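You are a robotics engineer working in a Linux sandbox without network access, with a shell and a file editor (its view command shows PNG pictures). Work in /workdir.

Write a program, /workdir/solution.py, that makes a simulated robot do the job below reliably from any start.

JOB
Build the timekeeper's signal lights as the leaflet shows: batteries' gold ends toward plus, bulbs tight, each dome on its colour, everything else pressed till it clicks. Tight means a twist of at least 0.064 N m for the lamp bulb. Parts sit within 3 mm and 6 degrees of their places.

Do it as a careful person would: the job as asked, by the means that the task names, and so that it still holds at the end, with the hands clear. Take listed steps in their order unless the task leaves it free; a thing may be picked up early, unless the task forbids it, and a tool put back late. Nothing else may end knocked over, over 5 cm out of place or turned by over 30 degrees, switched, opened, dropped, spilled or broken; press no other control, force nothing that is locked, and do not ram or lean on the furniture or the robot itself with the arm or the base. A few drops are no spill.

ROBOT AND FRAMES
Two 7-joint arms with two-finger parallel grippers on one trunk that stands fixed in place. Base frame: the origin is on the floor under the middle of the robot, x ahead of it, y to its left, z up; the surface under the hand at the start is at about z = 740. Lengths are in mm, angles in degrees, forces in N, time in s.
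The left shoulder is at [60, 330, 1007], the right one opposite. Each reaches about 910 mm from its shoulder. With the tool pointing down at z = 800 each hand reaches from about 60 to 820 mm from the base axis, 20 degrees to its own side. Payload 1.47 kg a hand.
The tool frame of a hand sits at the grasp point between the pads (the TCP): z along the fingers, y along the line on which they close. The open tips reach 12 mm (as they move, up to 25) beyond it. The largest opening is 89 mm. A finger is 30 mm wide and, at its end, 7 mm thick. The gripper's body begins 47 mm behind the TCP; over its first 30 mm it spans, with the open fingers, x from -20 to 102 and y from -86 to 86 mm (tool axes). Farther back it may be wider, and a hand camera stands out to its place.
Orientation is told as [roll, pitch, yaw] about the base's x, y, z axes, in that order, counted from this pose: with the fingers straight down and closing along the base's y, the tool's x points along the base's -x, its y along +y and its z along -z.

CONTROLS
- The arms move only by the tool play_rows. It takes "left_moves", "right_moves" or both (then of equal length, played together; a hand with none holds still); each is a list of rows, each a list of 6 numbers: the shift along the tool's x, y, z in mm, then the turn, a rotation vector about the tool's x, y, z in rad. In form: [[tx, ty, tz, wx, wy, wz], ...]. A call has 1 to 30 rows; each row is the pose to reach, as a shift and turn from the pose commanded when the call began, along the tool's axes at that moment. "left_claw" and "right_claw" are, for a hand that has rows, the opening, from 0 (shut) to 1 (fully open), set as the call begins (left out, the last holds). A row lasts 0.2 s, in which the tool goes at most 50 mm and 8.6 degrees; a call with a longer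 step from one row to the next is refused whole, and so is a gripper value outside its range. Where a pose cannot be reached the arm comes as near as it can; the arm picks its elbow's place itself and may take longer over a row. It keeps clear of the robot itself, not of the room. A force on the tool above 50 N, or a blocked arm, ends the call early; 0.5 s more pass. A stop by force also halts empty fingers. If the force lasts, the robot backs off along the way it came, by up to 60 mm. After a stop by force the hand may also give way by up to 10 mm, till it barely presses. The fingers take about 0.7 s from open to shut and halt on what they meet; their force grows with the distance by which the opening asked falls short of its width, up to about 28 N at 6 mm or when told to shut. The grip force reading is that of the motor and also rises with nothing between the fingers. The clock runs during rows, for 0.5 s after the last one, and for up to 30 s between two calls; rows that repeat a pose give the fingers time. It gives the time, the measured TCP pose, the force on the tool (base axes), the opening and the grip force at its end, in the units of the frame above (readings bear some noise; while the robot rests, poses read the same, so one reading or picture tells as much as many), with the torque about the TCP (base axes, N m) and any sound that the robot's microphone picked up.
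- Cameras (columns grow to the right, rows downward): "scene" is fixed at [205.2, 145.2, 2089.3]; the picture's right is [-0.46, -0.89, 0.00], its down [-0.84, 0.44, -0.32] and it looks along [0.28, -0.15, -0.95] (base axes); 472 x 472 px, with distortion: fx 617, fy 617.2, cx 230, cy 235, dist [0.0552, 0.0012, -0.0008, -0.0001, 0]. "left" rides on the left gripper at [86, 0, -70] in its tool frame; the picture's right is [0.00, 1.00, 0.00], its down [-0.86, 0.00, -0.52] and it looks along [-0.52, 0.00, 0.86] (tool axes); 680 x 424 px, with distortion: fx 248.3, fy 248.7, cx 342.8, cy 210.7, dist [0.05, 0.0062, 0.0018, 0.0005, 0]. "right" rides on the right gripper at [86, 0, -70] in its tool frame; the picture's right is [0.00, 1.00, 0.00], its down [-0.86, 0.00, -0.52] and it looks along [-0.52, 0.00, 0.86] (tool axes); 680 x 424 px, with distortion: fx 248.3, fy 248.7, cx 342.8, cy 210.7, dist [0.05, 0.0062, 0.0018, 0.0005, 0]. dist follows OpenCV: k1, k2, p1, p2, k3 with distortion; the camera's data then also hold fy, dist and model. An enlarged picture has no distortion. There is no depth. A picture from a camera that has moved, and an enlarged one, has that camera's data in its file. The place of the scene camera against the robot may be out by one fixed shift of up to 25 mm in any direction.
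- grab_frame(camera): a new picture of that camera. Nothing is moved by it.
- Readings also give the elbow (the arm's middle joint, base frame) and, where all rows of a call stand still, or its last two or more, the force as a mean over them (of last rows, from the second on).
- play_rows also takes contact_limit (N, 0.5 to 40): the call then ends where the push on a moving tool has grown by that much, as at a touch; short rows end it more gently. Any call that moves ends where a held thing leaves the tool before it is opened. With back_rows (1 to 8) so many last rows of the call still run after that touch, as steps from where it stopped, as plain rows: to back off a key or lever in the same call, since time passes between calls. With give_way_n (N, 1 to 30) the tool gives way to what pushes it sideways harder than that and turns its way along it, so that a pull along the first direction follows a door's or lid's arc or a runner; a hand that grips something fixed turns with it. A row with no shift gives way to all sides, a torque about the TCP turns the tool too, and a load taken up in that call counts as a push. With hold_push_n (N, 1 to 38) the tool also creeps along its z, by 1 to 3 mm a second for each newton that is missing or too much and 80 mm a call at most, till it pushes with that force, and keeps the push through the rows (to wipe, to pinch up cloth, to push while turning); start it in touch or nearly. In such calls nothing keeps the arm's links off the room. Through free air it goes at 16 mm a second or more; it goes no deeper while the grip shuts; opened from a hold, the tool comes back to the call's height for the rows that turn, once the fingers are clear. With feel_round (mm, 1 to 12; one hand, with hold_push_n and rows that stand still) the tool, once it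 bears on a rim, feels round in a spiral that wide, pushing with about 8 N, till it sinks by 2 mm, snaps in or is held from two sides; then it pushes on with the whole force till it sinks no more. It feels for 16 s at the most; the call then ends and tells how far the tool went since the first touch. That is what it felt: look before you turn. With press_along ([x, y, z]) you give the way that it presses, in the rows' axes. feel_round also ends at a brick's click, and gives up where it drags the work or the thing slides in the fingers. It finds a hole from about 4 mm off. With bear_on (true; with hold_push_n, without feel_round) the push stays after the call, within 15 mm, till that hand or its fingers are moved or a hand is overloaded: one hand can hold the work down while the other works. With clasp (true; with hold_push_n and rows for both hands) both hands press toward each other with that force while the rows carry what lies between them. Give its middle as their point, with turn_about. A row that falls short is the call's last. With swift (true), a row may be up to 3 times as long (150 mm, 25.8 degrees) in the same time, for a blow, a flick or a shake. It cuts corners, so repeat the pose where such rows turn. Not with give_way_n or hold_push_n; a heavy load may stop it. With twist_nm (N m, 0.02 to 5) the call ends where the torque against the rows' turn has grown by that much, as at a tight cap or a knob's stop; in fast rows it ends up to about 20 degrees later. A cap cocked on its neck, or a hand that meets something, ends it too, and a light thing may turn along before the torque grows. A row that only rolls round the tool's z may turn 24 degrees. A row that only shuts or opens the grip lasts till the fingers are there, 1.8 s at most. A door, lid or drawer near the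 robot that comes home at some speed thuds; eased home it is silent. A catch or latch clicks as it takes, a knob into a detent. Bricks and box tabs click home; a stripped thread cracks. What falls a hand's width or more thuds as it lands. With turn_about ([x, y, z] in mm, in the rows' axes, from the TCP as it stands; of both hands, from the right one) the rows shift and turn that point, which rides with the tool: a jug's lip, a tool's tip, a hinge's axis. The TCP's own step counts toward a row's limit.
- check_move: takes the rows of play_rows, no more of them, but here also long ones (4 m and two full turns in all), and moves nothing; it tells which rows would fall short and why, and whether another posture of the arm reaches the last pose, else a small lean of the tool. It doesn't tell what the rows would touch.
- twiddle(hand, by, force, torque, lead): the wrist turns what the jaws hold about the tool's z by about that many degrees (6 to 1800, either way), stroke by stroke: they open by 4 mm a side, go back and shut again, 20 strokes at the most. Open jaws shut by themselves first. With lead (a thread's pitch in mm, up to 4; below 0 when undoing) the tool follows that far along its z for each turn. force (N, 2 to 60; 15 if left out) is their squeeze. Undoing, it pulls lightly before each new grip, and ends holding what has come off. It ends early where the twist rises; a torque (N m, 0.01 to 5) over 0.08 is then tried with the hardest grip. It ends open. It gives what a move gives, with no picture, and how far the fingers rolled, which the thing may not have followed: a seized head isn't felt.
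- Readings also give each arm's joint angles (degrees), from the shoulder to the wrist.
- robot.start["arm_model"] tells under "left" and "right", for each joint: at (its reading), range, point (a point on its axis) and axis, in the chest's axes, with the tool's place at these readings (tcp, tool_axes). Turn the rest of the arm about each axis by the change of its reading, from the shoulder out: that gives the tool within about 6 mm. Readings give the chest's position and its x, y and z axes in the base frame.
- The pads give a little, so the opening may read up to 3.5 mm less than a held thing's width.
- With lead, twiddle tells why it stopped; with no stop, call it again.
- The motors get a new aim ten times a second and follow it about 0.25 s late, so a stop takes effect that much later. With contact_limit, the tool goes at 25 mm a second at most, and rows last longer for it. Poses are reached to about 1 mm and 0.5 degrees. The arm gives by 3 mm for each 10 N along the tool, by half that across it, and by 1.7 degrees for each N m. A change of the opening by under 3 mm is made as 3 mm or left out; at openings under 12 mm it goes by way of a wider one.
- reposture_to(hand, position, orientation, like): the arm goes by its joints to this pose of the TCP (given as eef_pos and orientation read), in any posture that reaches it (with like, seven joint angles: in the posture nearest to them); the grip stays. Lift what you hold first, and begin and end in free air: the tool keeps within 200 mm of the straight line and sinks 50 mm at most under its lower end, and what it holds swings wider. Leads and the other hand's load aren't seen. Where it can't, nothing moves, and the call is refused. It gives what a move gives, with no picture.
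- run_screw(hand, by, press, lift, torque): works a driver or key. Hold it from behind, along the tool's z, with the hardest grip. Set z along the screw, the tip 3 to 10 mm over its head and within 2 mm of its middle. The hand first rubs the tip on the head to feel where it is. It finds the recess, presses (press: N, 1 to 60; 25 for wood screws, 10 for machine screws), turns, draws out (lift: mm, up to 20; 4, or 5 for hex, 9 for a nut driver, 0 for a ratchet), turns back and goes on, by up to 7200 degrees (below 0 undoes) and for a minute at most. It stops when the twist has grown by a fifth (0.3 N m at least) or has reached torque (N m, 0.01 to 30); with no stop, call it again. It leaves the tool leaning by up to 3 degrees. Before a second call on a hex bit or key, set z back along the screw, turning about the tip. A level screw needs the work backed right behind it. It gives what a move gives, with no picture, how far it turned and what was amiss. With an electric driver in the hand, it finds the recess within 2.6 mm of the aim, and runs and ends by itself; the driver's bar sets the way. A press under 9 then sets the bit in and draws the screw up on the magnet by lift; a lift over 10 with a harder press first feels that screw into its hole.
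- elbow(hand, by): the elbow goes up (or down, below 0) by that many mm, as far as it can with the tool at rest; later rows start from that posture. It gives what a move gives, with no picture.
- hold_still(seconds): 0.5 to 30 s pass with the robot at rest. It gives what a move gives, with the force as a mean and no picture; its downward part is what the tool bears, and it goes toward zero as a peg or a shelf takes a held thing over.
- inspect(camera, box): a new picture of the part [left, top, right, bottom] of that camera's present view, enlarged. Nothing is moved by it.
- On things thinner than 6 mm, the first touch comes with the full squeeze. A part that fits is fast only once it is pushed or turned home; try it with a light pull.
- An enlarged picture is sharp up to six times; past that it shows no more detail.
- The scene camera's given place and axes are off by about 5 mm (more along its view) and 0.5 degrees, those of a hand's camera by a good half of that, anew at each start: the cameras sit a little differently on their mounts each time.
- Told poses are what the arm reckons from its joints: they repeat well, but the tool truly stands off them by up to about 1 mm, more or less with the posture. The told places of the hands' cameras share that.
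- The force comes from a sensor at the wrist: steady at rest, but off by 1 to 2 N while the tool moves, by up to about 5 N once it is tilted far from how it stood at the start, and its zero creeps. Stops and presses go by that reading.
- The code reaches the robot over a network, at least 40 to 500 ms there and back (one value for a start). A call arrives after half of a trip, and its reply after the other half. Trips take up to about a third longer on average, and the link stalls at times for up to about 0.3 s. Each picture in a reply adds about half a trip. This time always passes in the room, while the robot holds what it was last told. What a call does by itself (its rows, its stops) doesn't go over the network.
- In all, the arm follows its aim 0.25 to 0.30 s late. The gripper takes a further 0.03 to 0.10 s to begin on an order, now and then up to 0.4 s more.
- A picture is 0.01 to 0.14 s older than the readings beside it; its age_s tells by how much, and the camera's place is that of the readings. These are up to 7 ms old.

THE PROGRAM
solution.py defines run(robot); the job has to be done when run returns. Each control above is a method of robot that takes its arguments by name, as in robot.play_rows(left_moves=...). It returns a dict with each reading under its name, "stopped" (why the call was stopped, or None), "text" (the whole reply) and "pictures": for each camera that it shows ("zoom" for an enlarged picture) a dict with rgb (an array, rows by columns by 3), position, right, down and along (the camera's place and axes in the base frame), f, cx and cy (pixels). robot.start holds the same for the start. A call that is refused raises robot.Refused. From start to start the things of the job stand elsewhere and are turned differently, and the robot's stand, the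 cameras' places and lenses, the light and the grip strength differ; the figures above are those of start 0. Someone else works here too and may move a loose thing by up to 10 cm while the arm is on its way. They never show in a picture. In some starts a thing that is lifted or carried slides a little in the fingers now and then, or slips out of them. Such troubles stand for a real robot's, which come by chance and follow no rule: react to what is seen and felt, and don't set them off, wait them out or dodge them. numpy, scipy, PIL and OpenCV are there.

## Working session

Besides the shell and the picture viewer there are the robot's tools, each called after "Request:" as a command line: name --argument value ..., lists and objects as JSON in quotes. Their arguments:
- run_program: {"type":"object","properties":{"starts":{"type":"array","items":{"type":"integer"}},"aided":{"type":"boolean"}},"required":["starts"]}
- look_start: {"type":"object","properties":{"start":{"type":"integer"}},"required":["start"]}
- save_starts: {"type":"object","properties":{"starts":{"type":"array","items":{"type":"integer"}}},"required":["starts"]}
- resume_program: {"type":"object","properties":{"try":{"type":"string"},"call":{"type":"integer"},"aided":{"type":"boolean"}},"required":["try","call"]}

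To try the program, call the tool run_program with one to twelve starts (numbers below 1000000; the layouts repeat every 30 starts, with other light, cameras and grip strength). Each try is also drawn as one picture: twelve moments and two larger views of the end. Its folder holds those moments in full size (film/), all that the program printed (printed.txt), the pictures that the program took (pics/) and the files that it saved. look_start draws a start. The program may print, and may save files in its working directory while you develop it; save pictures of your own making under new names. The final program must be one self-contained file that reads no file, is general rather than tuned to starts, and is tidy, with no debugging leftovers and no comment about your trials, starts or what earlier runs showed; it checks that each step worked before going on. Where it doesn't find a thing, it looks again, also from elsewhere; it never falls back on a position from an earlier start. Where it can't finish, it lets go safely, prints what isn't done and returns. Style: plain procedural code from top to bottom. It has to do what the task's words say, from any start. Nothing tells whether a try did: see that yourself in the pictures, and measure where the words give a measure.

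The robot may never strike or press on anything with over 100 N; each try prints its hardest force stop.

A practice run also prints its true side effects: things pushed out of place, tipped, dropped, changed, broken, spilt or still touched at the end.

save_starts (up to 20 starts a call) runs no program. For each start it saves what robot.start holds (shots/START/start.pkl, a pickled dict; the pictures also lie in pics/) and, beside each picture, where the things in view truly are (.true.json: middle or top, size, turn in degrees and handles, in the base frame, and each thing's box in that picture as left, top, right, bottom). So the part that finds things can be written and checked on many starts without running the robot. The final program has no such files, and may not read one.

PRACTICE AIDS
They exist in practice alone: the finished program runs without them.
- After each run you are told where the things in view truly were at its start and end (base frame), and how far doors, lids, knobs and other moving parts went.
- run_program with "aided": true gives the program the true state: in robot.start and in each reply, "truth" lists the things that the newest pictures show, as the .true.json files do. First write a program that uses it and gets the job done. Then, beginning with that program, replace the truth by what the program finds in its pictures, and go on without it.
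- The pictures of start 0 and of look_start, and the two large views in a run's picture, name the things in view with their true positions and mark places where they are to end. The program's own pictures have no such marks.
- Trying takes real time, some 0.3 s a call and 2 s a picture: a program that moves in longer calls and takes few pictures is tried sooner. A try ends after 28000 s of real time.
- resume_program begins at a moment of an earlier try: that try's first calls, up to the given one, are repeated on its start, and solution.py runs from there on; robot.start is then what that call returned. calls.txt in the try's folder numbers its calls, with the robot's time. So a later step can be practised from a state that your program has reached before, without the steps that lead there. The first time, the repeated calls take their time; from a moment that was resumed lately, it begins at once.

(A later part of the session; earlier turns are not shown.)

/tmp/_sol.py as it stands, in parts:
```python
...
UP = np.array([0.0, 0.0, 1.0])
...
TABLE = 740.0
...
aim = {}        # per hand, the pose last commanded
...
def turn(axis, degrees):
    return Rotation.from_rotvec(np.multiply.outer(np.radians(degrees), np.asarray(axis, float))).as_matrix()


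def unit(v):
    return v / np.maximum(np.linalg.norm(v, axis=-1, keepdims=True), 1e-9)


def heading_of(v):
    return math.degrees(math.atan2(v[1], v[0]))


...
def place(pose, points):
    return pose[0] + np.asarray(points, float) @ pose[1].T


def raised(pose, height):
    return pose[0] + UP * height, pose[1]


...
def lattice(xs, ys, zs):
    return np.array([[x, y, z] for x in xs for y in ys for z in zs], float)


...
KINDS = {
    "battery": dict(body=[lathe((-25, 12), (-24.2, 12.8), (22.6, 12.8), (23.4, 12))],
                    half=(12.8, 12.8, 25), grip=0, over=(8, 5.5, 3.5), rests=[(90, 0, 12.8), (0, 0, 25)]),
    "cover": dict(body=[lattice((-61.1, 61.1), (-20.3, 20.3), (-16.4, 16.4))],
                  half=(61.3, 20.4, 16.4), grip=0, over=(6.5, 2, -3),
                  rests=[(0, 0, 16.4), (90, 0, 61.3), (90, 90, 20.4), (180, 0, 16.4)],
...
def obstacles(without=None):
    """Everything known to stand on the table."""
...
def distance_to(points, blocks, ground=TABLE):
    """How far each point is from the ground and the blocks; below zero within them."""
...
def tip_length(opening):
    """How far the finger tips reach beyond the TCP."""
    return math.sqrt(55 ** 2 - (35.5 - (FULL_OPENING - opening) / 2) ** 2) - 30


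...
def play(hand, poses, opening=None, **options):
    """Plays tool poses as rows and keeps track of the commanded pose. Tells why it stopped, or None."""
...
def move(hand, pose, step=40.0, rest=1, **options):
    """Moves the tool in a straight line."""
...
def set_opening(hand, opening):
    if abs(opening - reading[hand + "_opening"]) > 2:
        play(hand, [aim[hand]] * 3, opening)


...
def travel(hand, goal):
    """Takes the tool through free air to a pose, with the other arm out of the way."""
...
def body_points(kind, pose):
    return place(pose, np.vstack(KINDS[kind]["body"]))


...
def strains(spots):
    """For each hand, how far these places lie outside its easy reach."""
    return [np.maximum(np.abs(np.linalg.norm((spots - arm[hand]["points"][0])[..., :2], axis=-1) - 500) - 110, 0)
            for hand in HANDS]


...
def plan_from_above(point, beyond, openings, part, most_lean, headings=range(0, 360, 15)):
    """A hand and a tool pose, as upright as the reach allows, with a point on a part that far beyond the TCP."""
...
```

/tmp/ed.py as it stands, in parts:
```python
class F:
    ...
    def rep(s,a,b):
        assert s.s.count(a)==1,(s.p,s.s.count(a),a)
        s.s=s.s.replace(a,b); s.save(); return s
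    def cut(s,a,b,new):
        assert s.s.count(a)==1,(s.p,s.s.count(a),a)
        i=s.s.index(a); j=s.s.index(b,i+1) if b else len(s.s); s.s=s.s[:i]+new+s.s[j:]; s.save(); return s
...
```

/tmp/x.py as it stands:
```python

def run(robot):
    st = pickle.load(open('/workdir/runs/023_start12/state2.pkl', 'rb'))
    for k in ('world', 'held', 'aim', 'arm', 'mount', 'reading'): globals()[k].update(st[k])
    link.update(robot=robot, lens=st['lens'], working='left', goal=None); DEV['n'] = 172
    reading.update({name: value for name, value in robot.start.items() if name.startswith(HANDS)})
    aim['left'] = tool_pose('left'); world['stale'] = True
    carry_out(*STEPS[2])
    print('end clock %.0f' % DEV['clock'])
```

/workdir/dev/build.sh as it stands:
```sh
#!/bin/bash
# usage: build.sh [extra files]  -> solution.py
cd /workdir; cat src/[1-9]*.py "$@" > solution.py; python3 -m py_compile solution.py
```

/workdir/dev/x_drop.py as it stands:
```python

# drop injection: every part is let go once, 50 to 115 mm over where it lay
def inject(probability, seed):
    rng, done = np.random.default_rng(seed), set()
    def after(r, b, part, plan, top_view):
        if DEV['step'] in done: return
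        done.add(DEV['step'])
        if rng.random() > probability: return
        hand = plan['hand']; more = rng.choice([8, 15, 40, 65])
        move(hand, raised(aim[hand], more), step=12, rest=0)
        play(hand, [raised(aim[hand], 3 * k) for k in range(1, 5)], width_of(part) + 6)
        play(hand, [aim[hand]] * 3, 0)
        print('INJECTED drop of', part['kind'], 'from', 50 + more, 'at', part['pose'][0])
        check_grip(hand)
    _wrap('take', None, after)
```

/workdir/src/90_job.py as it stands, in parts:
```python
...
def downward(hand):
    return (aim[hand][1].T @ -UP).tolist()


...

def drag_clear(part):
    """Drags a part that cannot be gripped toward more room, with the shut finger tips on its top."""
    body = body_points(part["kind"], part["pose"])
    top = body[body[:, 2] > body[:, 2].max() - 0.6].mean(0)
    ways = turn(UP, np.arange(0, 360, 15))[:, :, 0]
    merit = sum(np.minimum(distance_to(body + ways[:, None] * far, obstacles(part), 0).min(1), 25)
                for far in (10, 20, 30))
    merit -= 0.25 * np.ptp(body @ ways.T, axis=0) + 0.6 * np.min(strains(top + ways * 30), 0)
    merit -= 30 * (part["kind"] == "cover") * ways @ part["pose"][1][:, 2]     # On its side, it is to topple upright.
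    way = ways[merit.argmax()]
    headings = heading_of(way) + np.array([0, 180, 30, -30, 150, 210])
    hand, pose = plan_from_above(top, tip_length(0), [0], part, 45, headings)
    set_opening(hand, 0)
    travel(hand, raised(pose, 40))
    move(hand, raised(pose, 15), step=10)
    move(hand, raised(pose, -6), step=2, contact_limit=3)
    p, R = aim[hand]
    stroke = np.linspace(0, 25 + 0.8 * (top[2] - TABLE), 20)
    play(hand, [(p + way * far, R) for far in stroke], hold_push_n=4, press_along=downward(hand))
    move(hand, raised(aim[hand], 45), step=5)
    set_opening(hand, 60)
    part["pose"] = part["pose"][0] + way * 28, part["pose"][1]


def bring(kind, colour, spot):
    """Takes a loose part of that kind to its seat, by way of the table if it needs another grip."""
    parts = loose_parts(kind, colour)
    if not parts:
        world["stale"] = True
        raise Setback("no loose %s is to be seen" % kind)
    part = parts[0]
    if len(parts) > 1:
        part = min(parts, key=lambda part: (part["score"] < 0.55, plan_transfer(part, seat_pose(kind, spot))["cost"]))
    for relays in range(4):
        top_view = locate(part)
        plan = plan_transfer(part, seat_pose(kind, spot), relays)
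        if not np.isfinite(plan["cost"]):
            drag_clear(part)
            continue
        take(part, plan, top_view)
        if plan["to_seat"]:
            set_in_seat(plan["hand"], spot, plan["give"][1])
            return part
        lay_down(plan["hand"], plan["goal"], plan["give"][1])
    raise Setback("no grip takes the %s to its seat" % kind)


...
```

View /tmp/m.png

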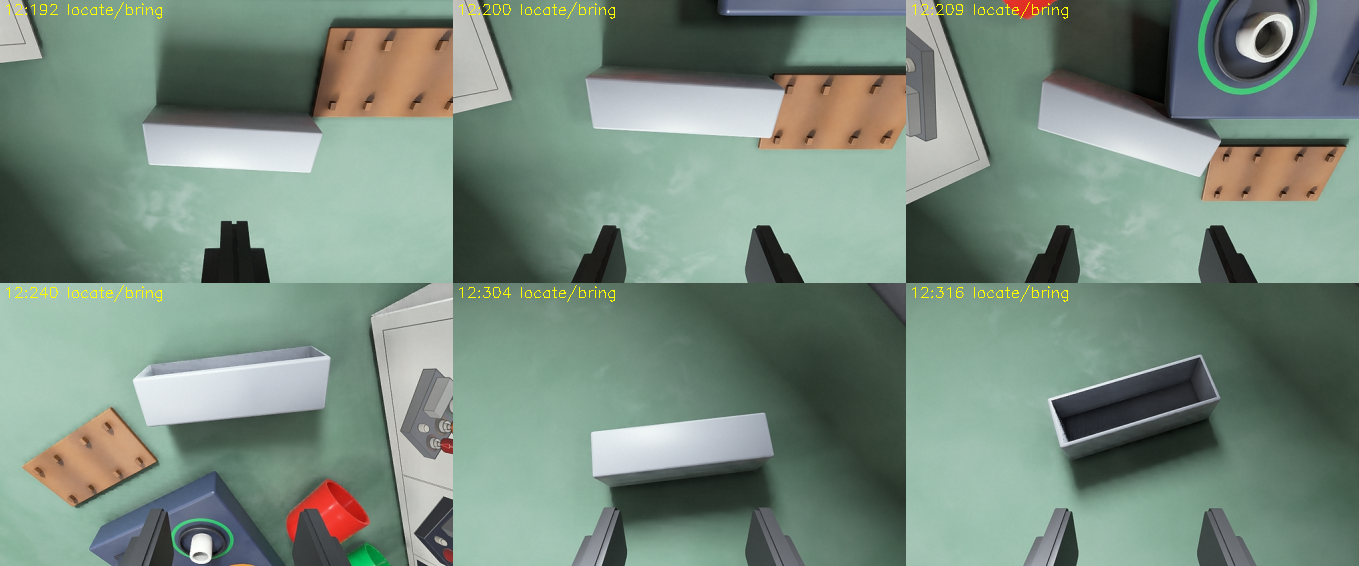

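```bash
cd /workdir; cat > /tmp/e.py <<'EOF'
exec(open('/workdir/dev/ed.py').read())
f=F('src/90_job.py')
f.cut('''def drag_clear(part):''','''def bring(''','''def stroke(part, point, headings, path):
    """Sets the shut finger tips on a point of a part and takes them along a path, pressing lightly."""
    hand, pose = plan_from_above(point, tip_length(0), [0], part, 45, headings)
    set_opening(hand, 0)
    travel(hand, raised(pose, 40))
    move(hand, raised(pose, 15), step=10)
    move(hand, raised(pose, -6), step=2, contact_limit=3)
    p, R = aim[hand]
    play(hand, [(p + shift, R) for shift in path], hold_push_n=4, press_along=downward(hand))
    move(hand, raised(aim[hand], 45), step=5)
    set_opening(hand, 60)


def topple(part):
    """Tips a cover that lies on its side over its lower edge, best onto its open side. Tells whether there was room."""
    (p, R), (_, half_width, half_height) = part["pose"], KINDS["cover"]["half"]
    for way in np.outer((-1, 1), unit(R[:, 2] * [1, 1, 0])):
        flat = raised((p + way * (half_width + half_height), turn(np.cross(UP, way), 90) @ R), half_height - half_width)
        rim = place(flat, lattice(np.linspace(-1, 1, 9), (-1, 0, 1), (-1, 1)) * KINDS["cover"]["half"])
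        if distance_to(rim, obstacles(part), 0).min() > 3:
            arc = turn(np.cross(UP, way), np.linspace(0, 60, 20)) @ UP - UP
            stroke(part, p + UP * half_width + way * half_height, heading_of(way) + np.array([90, -90]),
                   arc * 2 * half_width)
            part["pose"] = flat
            return True
    return False


def drag_clear(part):
    """Drags or rolls a part toward more room."""
    body = body_points(part["kind"], part["pose"])
    top = body[body[:, 2] > body[:, 2].max() - 0.6].mean(0)
    ways = turn(UP, np.arange(0, 360, 15))[:, :, 0]
    merit = sum(np.minimum(distance_to(body + ways[:, None] * far, obstacles(part), 0).min(1), 25)
                for far in (10, 20, 30))
    merit -= 0.25 * np.ptp(body @ ways.T, axis=0) + 0.6 * np.min(strains(top + ways * 30), 0)
    way = ways[merit.argmax()]
    rolls = part["kind"] != "cover" and abs(part["pose"][1][2, 2]) < 0.7
    length = 25 + 0.8 * (top[2] - TABLE) if rolls else 32
    stroke(part, top, heading_of(way) + np.array([0, 180, 30, -30, 150, 210]), np.linspace(0 * way, length * way, 20))
    part["pose"] = part["pose"][0] + way * 28, part["pose"][1]


def make_grippable(part):
    on_its_side = part["kind"] == "cover" and abs(part["pose"][1][2, 1]) > 0.9
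    if not (on_its_side and topple(part)):
        drag_clear(part)


''')
f.rep('''            drag_clear(part)
            continue''','''            make_grippable(part)
            continue''')
EOF
python3 /tmp/e.py; dev/build.sh dev/hook.py /tmp/x.py; awk 'length>120{print FILENAME":"FNR": "length}' src/*.py
```

```text
(no output)
```

Request:
resume_program --try "023_start12" --call 172 --aided true

```text
start 12: the program ran to its end; ended at 456 s after 57 calls; force stops 0; side effects: none; picture: runs/025_start12/film.png
truly, at the start (base frame, mm): signal case middle [573.0, -17.0, 769.0], turned -90.0 degrees; lamp reflector middle [741.0, -211.0, 748.0], turned 153.0 degrees; lamp reflector middle [527.0, -279.0, 748.0], turned 49.0 degrees; lamp reflector middle [606.0, -287.0, 748.0], turned 115.0 degrees; thick battery middle [401.0, 249.0, 753.0], turned 119.0 degrees; thick battery middle [479.0, 245.0, 753.0], turned 176.0 degrees; battery cover middle [679.0, 268.0, 756.0], turned 5.0 degrees; lamp bulb middle [502.0, -346.0, 752.0], turned 19.0 degrees; lamp bulb middle [392.0, 7.0, 752.0], turned 22.0 degrees; lamp bulb middle [738.0, -352.0, 752.0], turned 12.0 degrees; green dome middle [727.0, -98.0, 767.0], turned 23.0 degrees; amber dome middle [416.0, -228.0, 767.0], turned 30.0 degrees; red dome middle [708.0, 41.0, 767.0], turned 27.0 degrees; button cap middle [413.0, -78.0, 750.0], turned -54.0 degrees; bulb holder middle [583.0, -207.0, 750.0], turned -90.0 degrees; battery rest middle [548.0, 178.0, 745.0], turned -90.0 degrees
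truly, at the end (base frame, mm): signal case middle [573.0, -17.0, 769.0], turned -90.0 degrees; lamp reflector middle [741.0, -211.0, 748.0], turned 153.0 degrees; lamp reflector middle [527.0, -279.0, 748.0], turned 49.0 degrees; lamp reflector middle [606.0, -287.0, 748.0], turned 115.0 degrees; thick battery middle [529.0, 6.0, 793.0], turned -90.0 degrees; thick battery middle [529.0, 60.0, 793.0], turned -90.0 degrees; battery cover middle [529.0, 33.0, 795.0], turned -90.0 degrees; lamp bulb middle [502.0, -346.0, 752.0], turned 19.0 degrees; lamp bulb middle [392.0, 7.0, 752.0], turned 22.0 degrees; lamp bulb middle [738.0, -352.0, 752.0], turned 12.0 degrees; green dome middle [727.0, -98.0, 767.0], turned 23.0 degrees; amber dome middle [416.0, -228.0, 767.0], turned 30.0 degrees; red dome middle [708.0, 41.0, 767.0], turned 27.0 degrees; button cap middle [413.0, -78.0, 750.0], turned -54.0 degrees; battery rest middle [548.0, 178.0, 745.0], turned -90.0 degrees; bulb holder middle [583.0, -207.0, 750.0], turned -90.0 degrees
[2/229] end clock 456
```

```bash
cd /workdir; cat > /tmp/x.py <<'EOF'

DROPS=tuple(range(30)); SPECIAL={}
EOF
dev/build.sh dev/hook.py dev/x_drop.py dev/x_multi.py /tmp/x.py
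```

```text
(no output)
```

Request:
run_program --starts '[5,6,13,31,32,38,47,52]' --aided true

```text
start 5: the program ran to its end; ended at 1845 s after 946 calls; force stops 0; side effects: none; picture: runs/026_start5/film.png
truly, at the start (base frame, mm): signal case middle [580.0, 44.0, 769.0], turned -88.0 degrees; lamp reflector middle [291.0, -133.0, 748.0], turned -138.0 degrees; lamp reflector middle [537.0, -254.0, 748.0], turned 9.0 degrees; lamp reflector middle [624.0, -316.0, 748.0], turned 172.0 degrees; thick battery middle [502.0, 348.0, 753.0], turned 87.0 degrees; thick battery middle [663.0, 230.0, 753.0], turned -34.0 degrees; battery cover middle [687.0, 381.0, 756.0], turned 81.0 degrees; lamp bulb middle [401.0, -336.0, 752.0], turned 155.0 degrees; lamp bulb middle [417.0, -105.0, 752.0], turned -111.0 degrees; lamp bulb middle [723.0, -70.0, 752.0], turned 156.0 degrees; green dome middle [383.0, 194.0, 767.0], turned 109.0 degrees; amber dome middle [726.0, -173.0, 767.0], turned -51.0 degrees; red dome middle [721.0, 4.0, 767.0], turned -161.0 degrees; button cap middle [742.0, 243.0, 750.0], turned 144.0 degrees; battery rest middle [548.0, 228.0, 745.0], turned -90.0 degrees; bulb holder middle [583.0, -157.0, 750.0], turned -90.0 degrees
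truly, at the end (base frame, mm): signal case middle [579.0, 44.0, 769.0], turned -88.0 degrees; lamp reflector middle [611.0, 127.0, 786.0], turned -105.0 degrees; lamp reflector middle [614.0, 44.0, 786.0], turned 28.0 degrees; lamp reflector middle [617.0, -37.0, 786.0], turned 138.0 degrees; thick battery middle [533.0, 120.0, 793.0], turned -88.0 degrees; thick battery middle [535.0, 65.0, 793.0], turned -88.0 degrees; battery cover middle [534.0, 92.0, 795.0], turned -88.0 degrees; lamp bulb middle [611.0, 127.0, 809.0], turned -125.0 degrees; green dome middle [611.0, 127.0, 812.0], turned 125.0 degrees; amber dome middle [613.0, 45.0, 812.0], turned -17.0 degrees; red dome middle [616.0, -37.0, 812.0], turned -179.0 degrees; button cap middle [538.0, -33.0, 792.0], turned -31.0 degrees; blue club t-shirt middle [438.0, 734.0, 781.0], its own corners (two of the hem, then the upper outer ends) [[302.0, 778.0, 742.0], [438.0, 752.0, 741.0], [352.0, 657.0, 743.0], [368.0, 813.0, 741.0]], the middle of its top edge [578.0, 725.0, 749.0], 13% lying open
[0/0] layout 5 /workdir/runs/026_start5
[0/48] INJECTED drop of battery from 58 at [662.5 230.3 753.1]
[0/48] Setback: the battery has slipped out
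[0/70] Setback: the battery is not between the fingers
[1/107]   [107] after ['heard: thud']
[1/108] INJECTED drop of battery from 115 at [663.5 227.8 753.3]
[1/108] Setback: the battery has slipped out
[2/160]   [160] after ['heard: thud']
[2/161] INJECTED drop of cover from 115 at [685.7 381.9 756.2]
[2/161] Setback: the cover has slipped out
[3/257] INJECTED drop of cap from 58 at [742.2 243.9 749.2]
[3/257] Setback: the cap has slipped out
[4/318] INJECTED drop of reflector from 58 at [ 291.6 -132.7  748.2]
[4/318] Setback: the reflector has slipped out
[5/375] INJECTED drop of reflector from 58 at [ 537.2 -254.4  748.1]
[5/375] Setback: the reflector has slipped out
[6/433] INJECTED drop of reflector from 58 at [ 623.8 -316.3  747.9]
[6/433] Setback: the reflector has slipped out
[7/497]   [497] after ['heard: thud']
[7/498] INJECTED drop of bulb from 90 at [ 400.7 -335.7  751.8]
[7/498] Setback: the bulb has slipped out
[8/577] INJECTED drop of bulb from 65 at [723.1 -70.4 751.8]
[8/577] Setback: the bulb has slipped out
[9/681]   [681] after ['heard: thud']
[9/682] INJECTED drop of bulb from 115 at [ 481.3 -415.8  751.7]
[9/682] Setback: the bulb has slipped out
[10/753] INJECTED drop of dome from 58 at [382.3 193.6 767.2]
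[10/753] Setback: the dome has slipped out
[11/821] INJECTED drop of dome from 65 at [ 726.2 -172.8  767. ]
[11/821] Setback: the dome has slipped out
[12/888] INJECTED drop of dome from 90 at [721.3   3.9 767.3]
[12/888] Setback: the dome has slipped out
[12/945] end clock 1845 real 1944

start 6: the program ran to its end; ended at 1874 s after 952 calls; force stops 0; side effects: none; picture: runs/026_start6/film.png
truly, at the start (base frame, mm): signal case middle [596.0, 138.0, 769.0], turned -92.0 degrees; lamp reflector middle [708.0, -100.0, 748.0], turned 14.0 degrees; lamp reflector middle [439.0, 29.0, 748.0], turned 61.0 degrees; lamp reflector middle [569.0, -151.0, 748.0], turned -124.0 degrees; thick battery middle [428.0, 221.0, 753.0], turned -146.0 degrees; thick battery middle [672.0, 344.0, 753.0], turned -155.0 degrees; battery cover middle [691.0, 455.0, 756.0], turned 134.0 degrees; lamp bulb middle [419.0, -131.0, 752.0], turned -172.0 degrees; lamp bulb middle [534.0, -237.0, 752.0], turned 16.0 degrees; lamp bulb middle [734.0, 20.0, 752.0], turned -67.0 degrees; green dome middle [412.0, 124.0, 767.0], turned 29.0 degrees; amber dome middle [742.0, 116.0, 767.0], turned -104.0 degrees; red dome middle [735.0, 251.0, 767.0], turned 112.0 degrees; button cap middle [457.0, 440.0, 750.0], turned -44.0 degrees; battery rest middle [548.0, 328.0, 745.0], turned -90.0 degrees; bulb holder middle [583.0, -57.0, 750.0], turned -90.0 degrees
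truly, at the end (base frame, mm): signal case middle [596.0, 138.0, 769.0], turned -92.0 degrees; lamp reflector middle [627.0, 55.0, 786.0], turned -166.0 degrees; lamp reflector middle [633.0, 218.0, 786.0], turned 14.0 degrees; lamp reflector middle [630.0, 136.0, 786.0], turned -167.0 degrees; thick battery middle [554.0, 216.0, 793.0], turned -93.0 degrees; thick battery middle [552.0, 162.0, 793.0], turned -92.0 degrees; battery cover middle [553.0, 189.0, 795.0], turned 88.0 degrees; lamp bulb middle [627.0, 55.0, 809.0], turned 89.0 degrees; lamp bulb middle [630.0, 137.0, 809.0], turned -117.0 degrees; lamp bulb middle [632.0, 219.0, 809.0], turned 170.0 degrees; green dome middle [632.0, 219.0, 812.0], turned 91.0 degrees; amber dome middle [630.0, 137.0, 812.0], turned -65.0 degrees; red dome middle [627.0, 55.0, 812.0], turned 35.0 degrees; button cap middle [549.0, 64.0, 792.0], turned -170.0 degrees; blue club t-shirt middle [438.0, 834.0, 781.0], its own corners (two of the hem, then the upper outer ends) [[302.0, 878.0, 742.0], [438.0, 853.0, 741.0], [352.0, 757.0, 743.0], [368.0, 913.0, 741.0]], the middle of its top edge [578.0, 825.0, 749.0], 13% lying open
[0/0] layout 6 /workdir/runs/026_start6
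[0/46]   [46] after ['heard: thud']
[0/47] INJECTED drop of battery from 90 at [672.6 342.7 753.3]
[0/47] Setback: the battery has slipped out
[1/98] INJECTED drop of battery from 65 at [663.5 338.7 753.3]
[1/98] Setback: the battery has slipped out
[2/150] INJECTED drop of cover from 65 at [691.8 452.9 756. ]
[2/150] Setback: the cover has slipped out
[3/210]   [210] after ['heard: thud']
[3/211] INJECTED drop of cap from 115 at [457.3 440.1 749.1]
[3/211] Setback: the cap has slipped out
[3/239] Setback: the arm stopped on its way: stopped (left hand): the held thing left the tool; the commanded pose is now the measured one
[4/337]   [337] after ['heard: thud']
[4/338] INJECTED drop of reflector from 115 at [ 569.4 -152.1  748.3]
[4/338] Setback: the reflector has slipped out
[5/391] INJECTED drop of reflector from 65 at [ 578.7 -157.3  747.8]
[5/391] Setback: the reflector has slipped out
[6/450] INJECTED drop of reflector from 90 at [ 708.3 -100.3  747.9]
[6/450] Setback: the reflector has slipped out
[7/504] INJECTED drop of bulb from 58 at [ 419.7 -130.8  751.6]
[7/504] Setback: the bulb has slipped out
[8/567]   [567] after ['heard: thud']
[8/568] INJECTED drop of bulb from 115 at [ 534.  -238.3  751.8]
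[8/568] Setback: the bulb has slipped out
[9/651]   [651] after ['heard: thud']
[9/652] INJECTED drop of bulb from 115 at [464.4 -47.8 751.6]
[9/652] Setback: the bulb has slipped out
[10/724] INJECTED drop of dome from 58 at [413.1 123.2 767.1]
[10/724] Setback: the dome has slipped out
[11/790] INJECTED drop of dome from 58 at [742.8 114.  767.2]
[11/790] Setback: the dome has slipped out
[12/854] Setback: no free way leads there
[12/857] Setback: no free way leads there
[12/860] Setback: no free way leads there
[12/863] Setback: no free way leads there
[12/876] INJECTED drop of dome from 90 at [735.6 249.7 766.9]
[12/876] Setback: the dome has slipped out
[12/950] end clock 1874 real 2046

start 13: the program ran to its end; ended at 1822 s after 946 calls; force stops 0; side effects: none; picture: runs/026_start13/film.png
truly, at the start (base frame, mm): signal case middle [623.0, -67.0, 769.0], turned -90.0 degrees; lamp reflector middle [478.0, -277.0, 748.0], turned 162.0 degrees; lamp reflector middle [393.0, -321.0, 748.0], turned -139.0 degrees; lamp reflector middle [763.0, -39.0, 748.0], turned -166.0 degrees; thick battery middle [431.0, 130.0, 753.0], turned -57.0 degrees; thick battery middle [740.0, 233.0, 753.0], turned -141.0 degrees; battery cover middle [463.0, 218.0, 756.0], turned 13.0 degrees; lamp bulb middle [764.0, -220.0, 752.0], turned -129.0 degrees; lamp bulb middle [444.0, -90.0, 752.0], turned 171.0 degrees; lamp bulb middle [666.0, -472.0, 752.0], turned 117.0 degrees; green dome middle [620.0, -353.0, 767.0], turned -26.0 degrees; amber dome middle [801.0, -371.0, 767.0], turned 25.0 degrees; red dome middle [721.0, 155.0, 767.0], turned -89.0 degrees; button cap middle [491.0, 48.0, 750.0], turned 179.0 degrees; bulb holder middle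 [633.0, -257.0, 750.0], turned -90.0 degrees; battery rest middle [598.0, 128.0, 745.0], turned -90.0 degrees
truly, at the end (base frame, mm): signal case middle [623.0, -67.0, 769.0], turned -90.0 degrees; lamp reflector middle [657.0, 14.0, 786.0], turned -166.0 degrees; lamp reflector middle [657.0, -68.0, 786.0], turned 141.0 degrees; lamp reflector middle [657.0, -149.0, 786.0], turned 155.0 degrees; thick battery middle [579.0, 10.0, 793.0], turned -90.0 degrees; thick battery middle [579.0, -44.0, 793.0], turned -90.0 degrees; battery cover middle [579.0, -17.0, 795.0], turned -90.0 degrees; lamp bulb middle [657.0, -67.0, 809.0], turned -144.0 degrees; lamp bulb middle [657.0, 15.0, 809.0], turned 137.0 degrees; lamp bulb middle [656.0, -149.0, 809.0], turned -109.0 degrees; green dome middle [657.0, 15.0, 812.0], turned 161.0 degrees; amber dome middle [657.0, -67.0, 812.0], turned 148.0 degrees; red dome middle [656.0, -149.0, 812.0], turned 141.0 degrees; button cap middle [578.0, -142.0, 792.0], turned -48.0 degrees; blue club t-shirt middle [488.0, 634.0, 781.0], its own corners (two of the hem, then the upper outer ends) [[352.0, 678.0, 742.0], [488.0, 652.0, 741.0], [402.0, 557.0, 743.0], [418.0, 713.0, 741.0]], the middle of its top edge [628.0, 625.0, 749.0], 13% lying open
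[0/0] layout 13 /workdir/runs/026_start13
[0/48]   [48] after ['heard: thud']
[0/49] INJECTED drop of battery from 115 at [740.2 232.3 753.5]
[0/49] Setback: the battery has slipped out
[1/111]   [111] after ['heard: thud']
[1/112] INJECTED drop of battery from 115 at [737.8 228.4 765.5]
[1/112] Setback: the battery has slipped out
[2/172] INJECTED drop of cover from 58 at [463.4 216.8 756.2]
[2/172] Setback: the cover has slipped out
[3/239] INJECTED drop of cap from 58 at [490.9  47.5 749.6]
[3/239] Setback: the cap has slipped out
[4/302]   [302] after ['heard: thud']
[4/303] INJECTED drop of reflector from 115 at [ 478.9 -277.1  748. ]
[4/303] Setback: the reflector has slipped out
[5/358] INJECTED drop of reflector from 58 at [ 392.7 -319.8  748.3]
[5/358] Setback: the reflector has slipped out
[6/410]   [410] after ['heard: thud']
[6/411] INJECTED drop of reflector from 115 at [763.1 -40.2 748.1]
[6/411] Setback: the reflector has slipped out
[6/452] Setback: the reflector did not show in its seat
[7/470] INJECTED drop of bulb from 65 at [ 665.3 -472.5  752.2]
[7/470] Setback: the bulb has slipped out
[8/537]   [537] after ['right hand out of reach, approached as far as the arm can: row 1 (row 1: the arm is stretched; short by 4.0 mm', 'heard: thud']
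[8/538] INJECTED drop of bulb from 90 at [ 764.6 -222.1  751.8]
[8/538] Setback: the bulb has slipped out
[9/632] INJECTED drop of bulb from 65 at [ 708.6 -572.9  752. ]
[9/632] Setback: the bulb has slipped out
[10/702]   [702] after ['heard: thud']
[10/703] INJECTED drop of dome from 115 at [ 619.6 -353.8  767.5]
[10/703] Setback: the dome has slipped out
[11/770]   [770] after ['heard: thud']
[11/771] INJECTED drop of dome from 90 at [ 801.5 -371.1  766.3]
[11/771] Setback: the dome has slipped out
[12/888] INJECTED drop of dome from 90 at [720.3 153.8 767.4]
[12/888] Setback: the dome has slipped out
[12/945] end clock 1822 real 1956

start 31: the program ran to its end; ended at 1684 s after 904 calls; force stops 0; side effects: none; picture: runs/026_start31/film.png
truly, at the start (base frame, mm): signal case middle [593.0, -37.0, 769.0], turned 176.0 degrees; lamp reflector middle [506.0, -322.0, 748.0], turned 177.0 degrees; lamp reflector middle [354.0, -168.0, 748.0], turned 118.0 degrees; lamp reflector middle [573.0, -413.0, 748.0], turned 38.0 degrees; thick battery middle [657.0, 126.0, 755.0], turned -72.0 degrees; thick battery middle [393.0, -2.0, 753.0], turned -27.0 degrees; battery cover middle [781.0, 193.0, 756.0], turned -81.0 degrees; lamp bulb middle [423.0, -329.0, 752.0], turned -61.0 degrees; lamp bulb middle [487.0, -170.0, 752.0], turned -40.0 degrees; lamp bulb middle [629.0, -281.0, 752.0], turned -156.0 degrees; green dome middle [792.0, 19.0, 767.0], turned -10.0 degrees; amber dome middle [789.0, -289.0, 767.0], turned 44.0 degrees; red dome middle [669.0, 342.0, 767.0], turned -47.0 degrees; button cap middle [461.0, 178.0, 750.0], turned 120.0 degrees; bulb holder middle [633.0, -207.0, 750.0], turned -90.0 degrees; battery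 rest middle [609.0, 186.0, 745.0], turned -101.0 degrees
truly, at the end (base frame, mm): signal case middle [593.0, -37.0, 769.0], turned 176.0 degrees; lamp reflector middle [672.0, -78.0, 786.0], turned 130.0 degrees; lamp reflector middle [508.0, -66.0, 786.0], turned -68.0 degrees; lamp reflector middle [590.0, -72.0, 786.0], turned -168.0 degrees; thick battery middle [618.0, 5.0, 793.0], turned 175.0 degrees; thick battery middle [673.0, 1.0, 793.0], turned 176.0 degrees; battery cover middle [646.0, 3.0, 795.0], turned -4.0 degrees; lamp bulb middle [590.0, -71.0, 809.0], turned 31.0 degrees; lamp bulb middle [672.0, -77.0, 809.0], turned -141.0 degrees; lamp bulb middle [508.0, -65.0, 809.0], turned 141.0 degrees; green dome middle [672.0, -77.0, 812.0], turned 8.0 degrees; amber dome middle [590.0, -71.0, 812.0], turned 65.0 degrees; red dome middle [508.0, -65.0, 812.0], turned -21.0 degrees; button cap middle [521.0, 12.0, 792.0], turned 122.0 degrees; blue club t-shirt middle [488.0, 684.0, 781.0], its own corners (two of the hem, then the upper outer ends) [[352.0, 728.0, 742.0], [488.0, 702.0, 741.0], [402.0, 607.0, 743.0], [418.0, 763.0, 741.0]], the middle of its top edge [628.0, 675.0, 749.0], 13% lying open
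[0/0] layout 25 /workdir/runs/026_start31
[0/45]   [45] after ['heard: thud']
[0/46] INJECTED drop of battery from 115 at [393.3  -0.5 752.9]
[0/46] Setback: the battery has slipped out
[1/110] INJECTED drop of battery from 58 at [656.7 123.8 753.3]
[1/110] Setback: the battery has slipped out
[2/171] INJECTED drop of cover from 58 at [781.  192.7 756. ]
[2/171] Setback: the cover has slipped out
[3/239] INJECTED drop of cap from 58 at [460.5 177.6 749.8]
[3/239] Setback: the cap has slipped out
[4/303] INJECTED drop of reflector from 90 at [ 506.5 -321.7  747.1]
[4/303] Setback: the reflector has slipped out
[5/357]   [357] after ['heard: thud']
[5/358] INJECTED drop of reflector from 115 at [ 573.1 -412.5  747.9]
[5/358] Setback: the reflector has slipped out
[6/414] INJECTED drop of reflector from 58 at [ 353.  -167.7  747.9]
[6/414] Setback: the reflector has slipped out
[7/469]   [469] after ['heard: thud']
[7/470] INJECTED drop of bulb from 115 at [ 628.6 -280.8  751.6]
[7/470] Setback: the bulb has slipped out
[8/543] INJECTED drop of bulb from 58 at [ 423.5 -330.   751.5]
[8/543] Setback: the bulb has slipped out
[9/626]   [626] after ['heard: thud']
[9/627] INJECTED drop of bulb from 115 at [ 677.1 -288.6  751.7]
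[9/627] Setback: the bulb has slipped out
[10/697] INJECTED drop of dome from 65 at [791.7  18.7 767.2]
[10/697] Setback: the dome has slipped out
[11/785]   [785] after ['heard: thud']
[11/786] INJECTED drop of dome from 90 at [ 789.4 -288.8  766.9]
[11/786] Setback: the dome has slipped out
[12/850]   [850] after ['heard: thud']
[12/851] INJECTED drop of dome from 115 at [669.5 339.5 767.3]
[12/851] Setback: the dome has slipped out
[12/901] end clock 1684 real 1889

start 32: the program ran to its end; ended at 466 s after 224 calls; force stops 0; side effects: none; picture: runs/026_start32/film.png
truly, at the start (base frame, mm): signal case middle [573.0, 133.0, 769.0], turned -90.0 degrees; lamp reflector middle [385.0, -41.0, 748.0], turned -87.0 degrees; lamp reflector middle [579.0, -271.0, 748.0], turned 75.0 degrees; lamp reflector middle [675.0, -198.0, 748.0], turned 174.0 degrees; thick battery middle [431.0, 161.0, 753.0], turned 88.0 degrees; thick battery middle [630.0, 318.0, 756.0], turned -179.0 degrees; battery cover middle [494.0, 471.0, 756.0], turned -168.0 degrees; lamp bulb middle [418.0, 71.0, 752.0], turned 130.0 degrees; lamp bulb middle [580.0, -140.0, 752.0], turned 35.0 degrees; lamp bulb middle [727.0, -78.0, 752.0], turned 171.0 degrees; green dome middle [720.0, 155.0, 767.0], turned -2.0 degrees; amber dome middle [709.0, 57.0, 773.0], turned -165.0 degrees; red dome middle [714.0, 248.0, 767.0], turned 117.0 degrees; button cap middle [380.0, 307.0, 750.0], turned -15.0 degrees; battery rest middle [556.0, 346.0, 745.0], turned -93.0 degrees; bulb holder middle [583.0, -57.0, 750.0], turned -90.0 degrees
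truly, at the end (base frame, mm): signal case middle [573.0, 133.0, 769.0], turned -90.0 degrees; lamp reflector middle [385.0, -41.0, 748.0], turned -87.0 degrees; lamp reflector middle [579.0, -271.0, 748.0], turned 75.0 degrees; lamp reflector middle [675.0, -198.0, 748.0], turned 174.0 degrees; thick battery middle [529.0, 210.0, 793.0], turned -89.0 degrees; thick battery middle [630.0, 318.0, 756.0], turned -179.0 degrees; battery cover middle [494.0, 471.0, 756.0], turned -168.0 degrees; lamp bulb middle [418.0, 71.0, 752.0], turned 130.0 degrees; lamp bulb middle [580.0, -140.0, 752.0], turned 35.0 degrees; lamp bulb middle [727.0, -78.0, 752.0], turned 171.0 degrees; green dome middle [720.0, 155.0, 767.0], turned -2.0 degrees; amber dome middle [709.0, 57.0, 773.0], turned -165.0 degrees; red dome middle [714.0, 248.0, 767.0], turned 117.0 degrees; button cap middle [380.0, 307.0, 750.0], turned -15.0 degrees; blue club t-shirt middle [438.0, 834.0, 781.0], its own corners (two of the hem, then the upper outer ends) [[302.0, 878.0, 742.0], [438.0, 852.0, 741.0], [352.0, 757.0, 743.0], [368.0, 913.0, 741.0]], the middle of its top edge [578.0, 825.0, 749.0], 13% lying open
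[0/0] layout 8 /workdir/runs/026_start32
[0/46] INJECTED drop of battery from 58 at [429.5 161.  752.9]
[0/46] Setback: the battery has slipped out
[1/112] Setback: the fingers did not close on the battery
[1/123] Setback: the fingers did not close on the battery
[1/142] Setback: the fingers did not close on the battery
[1/160] Setback: the fingers did not close on the battery
[1/170] Setback: the fingers did not close on the battery
[1/180] Setback: the fingers did not close on the battery
[1/190] Setback: the fingers did not close on the battery
[1/200] Setback: the fingers did not close on the battery
[1/210] Setback: the fingers did not close on the battery
[1/221] Setback: the fingers did not close on the battery
[1/221] Stopped: the battery could not be fitted
[1/221] Not done: battery, cover, cap, reflector, reflector, reflector, bulb, bulb, bulb, dome, dome, dome
[1/224] end clock 466 real 526

start 38: the program ran to its end; ended at 1451 s after 776 calls; force stops 0; side effects: none; picture: runs/026_start38/film.png
truly, at the start (base frame, mm): signal case middle [562.0, 177.0, 769.0], turned -178.0 degrees; lamp reflector middle [619.0, -144.0, 748.0], turned 84.0 degrees; lamp reflector middle [666.0, -214.0, 748.0], turned 80.0 degrees; lamp reflector middle [546.0, -156.0, 748.0], turned -23.0 degrees; thick battery middle [568.0, 62.0, 753.0], turned 170.0 degrees; thick battery middle [696.0, 492.0, 753.0], turned -7.0 degrees; battery cover middle [586.0, 520.0, 756.0], turned -71.0 degrees; lamp bulb middle [760.0, -137.0, 752.0], turned -11.0 degrees; lamp bulb middle [765.0, -55.0, 752.0], turned 131.0 degrees; lamp bulb middle [546.0, -250.0, 752.0], turned 136.0 degrees; green dome middle [434.0, 23.0, 767.0], turned -73.0 degrees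; amber dome middle [654.0, 33.0, 767.0], turned 57.0 degrees; red dome middle [795.0, 368.0, 767.0], turned -5.0 degrees; button cap middle [659.0, 417.0, 750.0], turned 75.0 degrees; bulb holder middle [633.0, -57.0, 750.0], turned -90.0 degrees; battery rest middle [598.0, 328.0, 745.0], turned -90.0 degrees
truly, at the end (base frame, mm): signal case middle [562.0, 177.0, 769.0], turned -178.0 degrees; lamp reflector middle [619.0, -144.0, 748.0], turned 84.0 degrees; lamp reflector middle [666.0, -214.0, 748.0], turned 80.0 degrees; lamp reflector middle [546.0, -156.0, 748.0], turned -23.0 degrees; thick battery middle [421.0, 559.0, 753.0], turned 90.0 degrees; thick battery middle [696.0, 492.0, 753.0], turned -7.0 degrees; battery cover middle [586.0, 520.0, 756.0], turned -71.0 degrees; lamp bulb middle [760.0, -137.0, 752.0], turned -11.0 degrees; lamp bulb middle [765.0, -55.0, 752.0], turned 131.0 degrees; lamp bulb middle [546.0, -250.0, 752.0], turned 136.0 degrees; green dome middle [434.0, 23.0, 767.0], turned -73.0 degrees; amber dome middle [654.0, 33.0, 767.0], turned 57.0 degrees; red dome middle [795.0, 368.0, 767.0], turned -5.0 degrees; button cap middle [659.0, 417.0, 750.0], turned 75.0 degrees; blue club t-shirt middle [488.0, 834.0, 781.0], its own corners (two of the hem, then the upper outer ends) [[352.0, 878.0, 742.0], [488.0, 852.0, 741.0], [402.0, 757.0, 743.0], [418.0, 913.0, 741.0]], the middle of its top edge [628.0, 825.0, 749.0], 13% lying open
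[0/0] layout 20 /workdir/runs/026_start38
[0/44] INJECTED drop of battery from 65 at [568.3  62.2 753.3]
[0/44] Setback: the battery has slipped out
[0/125] Setback: no grip takes the battery to its seat
[0/200] Setback: no grip takes the battery to its seat
[0/277] Setback: no grip takes the battery to its seat
[0/351] Setback: no grip takes the battery to its seat
[0/427] Setback: no grip takes the battery to its seat
[0/497] Setback: the arm stopped on its way: stopped (left hand): the held thing left the tool; the commanded pose is now the measured one
[0/623] Setback: no grip takes the battery to its seat
[0/699] Setback: no grip takes the battery to its seat
[0/774] Setback: no grip takes the battery to its seat
[0/774] Stopped: the battery could not be fitted
[0/774] Not done: battery, battery, cover, cap, reflector, reflector, reflector, bulb, bulb, bulb, dome, dome, dome
[0/776] end clock 1451 real 1540

start 47: the program ran to its end; ended at 1827 s after 907 calls; force stops 0; side effects: none; picture: runs/026_start47/film.png
truly, at the start (base frame, mm): signal case middle [574.0, -67.0, 769.0], turned -89.0 degrees; lamp reflector middle [372.0, -363.0, 748.0], turned 25.0 degrees; lamp reflector middle [699.0, -411.0, 748.0], turned -104.0 degrees; lamp reflector middle [453.0, -203.0, 748.0], turned 177.0 degrees; thick battery middle [719.0, 138.0, 753.0], turned 118.0 degrees; thick battery middle [423.0, 132.0, 753.0], turned -88.0 degrees; battery cover middle [607.0, 330.0, 756.0], turned 167.0 degrees; lamp bulb middle [342.0, -209.0, 752.0], turned 132.0 degrees; lamp bulb middle [433.0, -273.0, 752.0], turned -163.0 degrees; lamp bulb middle [528.0, -410.0, 752.0], turned 113.0 degrees; green dome middle [708.0, -119.0, 773.0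], turned -177.0 degrees; amber dome middle [727.0, -222.0, 767.0], turned -42.0 degrees; red dome middle [382.0, -72.0, 767.0], turned -41.0 degrees; button cap middle [646.0, 241.0, 750.0], turned -29.0 degrees; bulb holder middle [583.0, -257.0, 750.0], turned -90.0 degrees; battery rest middle [548.0, 128.0, 745.0], turned -90.0 degrees
truly, at the end (base frame, mm): signal case middle [572.0, -67.0, 769.0], turned -89.0 degrees; lamp reflector middle [608.0, -149.0, 786.0], turned 65.0 degrees; lamp reflector middle [606.0, -67.0, 786.0], turned 46.0 degrees; lamp reflector middle [605.0, 14.0, 786.0], turned 59.0 degrees; thick battery middle [528.0, -45.0, 793.0], turned -90.0 degrees; thick battery middle [527.0, 9.0, 793.0], turned -89.0 degrees; battery cover middle [528.0, -18.0, 795.0], turned 91.0 degrees; lamp bulb middle [606.0, -67.0, 809.0], turned 164.0 degrees; lamp bulb middle [607.0, -149.0, 809.0], turned -26.0 degrees; lamp bulb middle [605.0, 15.0, 809.0], turned -142.0 degrees; green dome middle [605.0, 15.0, 812.0], turned -24.0 degrees; amber dome middle [606.0, -67.0, 812.0], turned -108.0 degrees; red dome middle [607.0, -149.0, 812.0], turned 60.0 degrees; button cap middle [529.0, -143.0, 792.0], turned -88.0 degrees; blue club t-shirt middle [438.0, 634.0, 781.0], its own corners (two of the hem, then the upper outer ends) [[302.0, 678.0, 742.0], [438.0, 653.0, 741.0], [352.0, 557.0, 743.0], [368.0, 713.0, 741.0]], the middle of its top edge [578.0, 625.0, 749.0], 13% lying open
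[0/0] layout 14 /workdir/runs/026_start47
[0/49]   [49] after ['heard: thud']
[0/50] INJECTED drop of battery from 90 at [719.5 137.2 753. ]
[0/50] Setback: the battery has slipped out
[1/119] INJECTED drop of battery from 65 at [716.5 140.8 753.2]
[1/119] Setback: the battery has slipped out
[2/179] INJECTED drop of cover from 65 at [608.  329.6 755.8]
[2/179] Setback: the cover has slipped out
[3/240] INJECTED drop of cap from 90 at [647.3 241.3 749. ]
[3/240] Setback: the cap has slipped out
[4/306] INJECTED drop of reflector from 58 at [ 453.6 -203.8  747.9]
[4/306] Setback: the reflector has slipped out
[5/362]   [362] after ['heard: thud']
[5/363] INJECTED drop of reflector from 90 at [ 699.7 -411.6  748.1]
[5/363] Setback: the reflector has slipped out
[6/419] Setback: the fingers did not close on the reflector
[6/436]   [436] after ['heard: thud']
[6/437] INJECTED drop of reflector from 115 at [ 296.7 -362.2  747.8]
[6/437] Setback: the reflector has slipped out
[7/490]   [490] after ['heard: thud']
[7/491] INJECTED drop of bulb from 90 at [ 433.8 -273.4  751.9]
[7/491] Setback: the bulb has slipped out
[8/562] INJECTED drop of bulb from 90 at [ 341.1 -209.7  751.5]
[8/562] Setback: the bulb has slipped out
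[9/644]   [644] after ['heard: thud']
[9/645] INJECTED drop of bulb from 90 at [ 416.3 -191.1  751.6]
[9/645] Setback: the bulb has slipped out
[10/716] INJECTED drop of dome from 58 at [ 708.7 -119.2  773.7]
[10/716] Setback: the dome has slipped out
[11/781] INJECTED drop of dome from 58 at [ 727.9 -222.6  767.5]
[11/781] Setback: the dome has slipped out
[12/849]   [849] after ['heard: thud']
[12/850] INJECTED drop of dome from 115 at [383.9 -72.2 767. ]
[12/850] Setback: the dome has slipped out
[12/904] end clock 1827 real 1967

start 52: the program ran to its end; ended at 1912 s after 1031 calls; force stops 0; side effects: none; picture: runs/026_start52/film.png
truly, at the start (base frame, mm): signal case middle [573.0, -67.0, 769.0], turned -90.0 degrees; lamp reflector middle [416.0, -311.0, 748.0], turned 14.0 degrees; lamp reflector middle [571.0, -385.0, 748.0], turned -58.0 degrees; lamp reflector middle [443.0, -224.0, 748.0], turned 12.0 degrees; thick battery middle [530.0, 143.0, 758.0], turned -83.0 degrees; thick battery middle [689.0, -32.0, 753.0], turned -105.0 degrees; battery cover middle [728.0, 297.0, 756.0], turned 11.0 degrees; lamp bulb middle [720.0, -109.0, 752.0], turned 173.0 degrees; lamp bulb middle [770.0, -306.0, 752.0], turned 46.0 degrees; lamp bulb middle [347.0, -250.0, 752.0], turned -93.0 degrees; green dome middle [435.0, -127.0, 767.0], turned 170.0 degrees; amber dome middle [741.0, -206.0, 767.0], turned 27.0 degrees; red dome middle [742.0, 92.0, 767.0], turned 5.0 degrees; button cap middle [663.0, 175.0, 750.0], turned -27.0 degrees; bulb holder middle [583.0, -257.0, 750.0], turned -90.0 degrees; battery rest middle [498.0, 166.0, 745.0], turned -88.0 degrees
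truly, at the end (base frame, mm): signal case middle [573.0, -67.0, 769.0], turned -90.0 degrees; lamp reflector middle [607.0, -150.0, 786.0], turned -163.0 degrees; lamp reflector middle [607.0, -68.0, 786.0], turned 117.0 degrees; lamp reflector middle [606.0, 14.0, 786.0], turned -78.0 degrees; thick battery middle [529.0, -45.0, 793.0], turned -90.0 degrees; thick battery middle [529.0, 10.0, 793.0], turned -90.0 degrees; battery cover middle [529.0, -18.0, 795.0], turned -90.0 degrees; lamp bulb middle [607.0, -149.0, 809.0], turned 26.0 degrees; lamp bulb middle [607.0, 15.0, 809.0], turned 152.0 degrees; lamp bulb middle [607.0, -67.0, 809.0], turned 26.0 degrees; green dome middle [607.0, 15.0, 812.0], turned 56.0 degrees; amber dome middle [607.0, -67.0, 812.0], turned 86.0 degrees; red dome middle [773.0, 100.0, 782.0], turned 7.0 degrees; button cap middle [529.0, -143.0, 792.0], turned 172.0 degrees; blue club t-shirt middle [438.0, 634.0, 781.0], its own corners (two of the hem, then the upper outer ends) [[302.0, 678.0, 742.0], [438.0, 652.0, 741.0], [352.0, 557.0, 743.0], [368.0, 713.0, 741.0]], the middle of its top edge [578.0, 625.0, 749.0], 13% lying open
[0/0] layout 1 /workdir/runs/026_start52
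[0/44] Setback: the fingers did not close on the battery
[0/70]   [70] after ['heard: thud']
[0/71] INJECTED drop of battery from 115 at [715.2 -64.2 753.3]
[0/71] Setback: the battery has slipped out
[1/129]   [129] after ['heard: thud']
[1/130] INJECTED drop of battery from 115 at [530.  143.1 758.3]
[1/130] Setback: the battery has slipped out
[2/212] INJECTED drop of cover from 58 at [729.3 298.4 755.9]
[2/212] Setback: the cover has slipped out
[3/272] INJECTED drop of cap from 65 at [663.7 175.  749.6]
[3/272] Setback: the cap has slipped out
[4/337] INJECTED drop of reflector from 65 at [ 443.1 -223.9  748.3]
[4/337] Setback: the reflector has slipped out
[5/392] INJECTED drop of reflector from 65 at [ 571.1 -384.6  748.2]
[5/392] Setback: the reflector has slipped out
[6/446]   [446] after ['heard: thud']
[6/447] INJECTED drop of reflector from 115 at [ 415.6 -311.3  748.4]
[6/447] Setback: the reflector has slipped out
[7/502]   [502] after ['heard: thud']
[7/503] INJECTED drop of bulb from 115 at [ 770.4 -304.4  752.1]
[7/503] Setback: the bulb has slipped out
[8/571] INJECTED drop of bulb from 65 at [ 347.2 -249.6  752.3]
[8/571] Setback: the bulb has slipped out
[9/636]   [636] after ['heard: thud']
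[9/637] INJECTED drop of bulb from 115 at [ 719.1 -110.5  751.6]
[9/637] Setback: the bulb has slipped out
[10/706]   [706] after ['heard: thud']
[10/707] INJECTED drop of dome from 115 at [ 434.  -127.1  767.2]
[10/707] Setback: the dome has slipped out
[11/778] INJECTED drop of dome from 58 at [ 741.6 -205.2  766.8]
[11/778] Setback: the dome has slipped out
[11/853] Setback: the dome is not between the fingers
[11/859] Setback: the dome is not between the fingers
[12/904]   [904] after ['heard: thud']
[12/905] INJECTED drop of dome from 90 at [741.6  93.  766.4]
[12/905] Setback: the dome has slipped out
[12/944] Setback: the dome is not between the fingers
[12/954] Setback: the dome is not between the fingers
[12/966] Setback: the dome is not between the fingers
[12/974] Setback: the dome is not between the fingers
[12/981] Setback: the dome is not between the fingers
[12/993] Setback: the dome is not between the fingers
[12/1001] Setback: the dome is not between the fingers
[12/1012] Setback: the dome is not between the fingers
[12/1026] Setback: the dome is not between the fingers
[12/1026] Stopped: the dome could not be fitted
[12/1026] Not done: dome
[12/1029] end clock 1912 real 2132
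```

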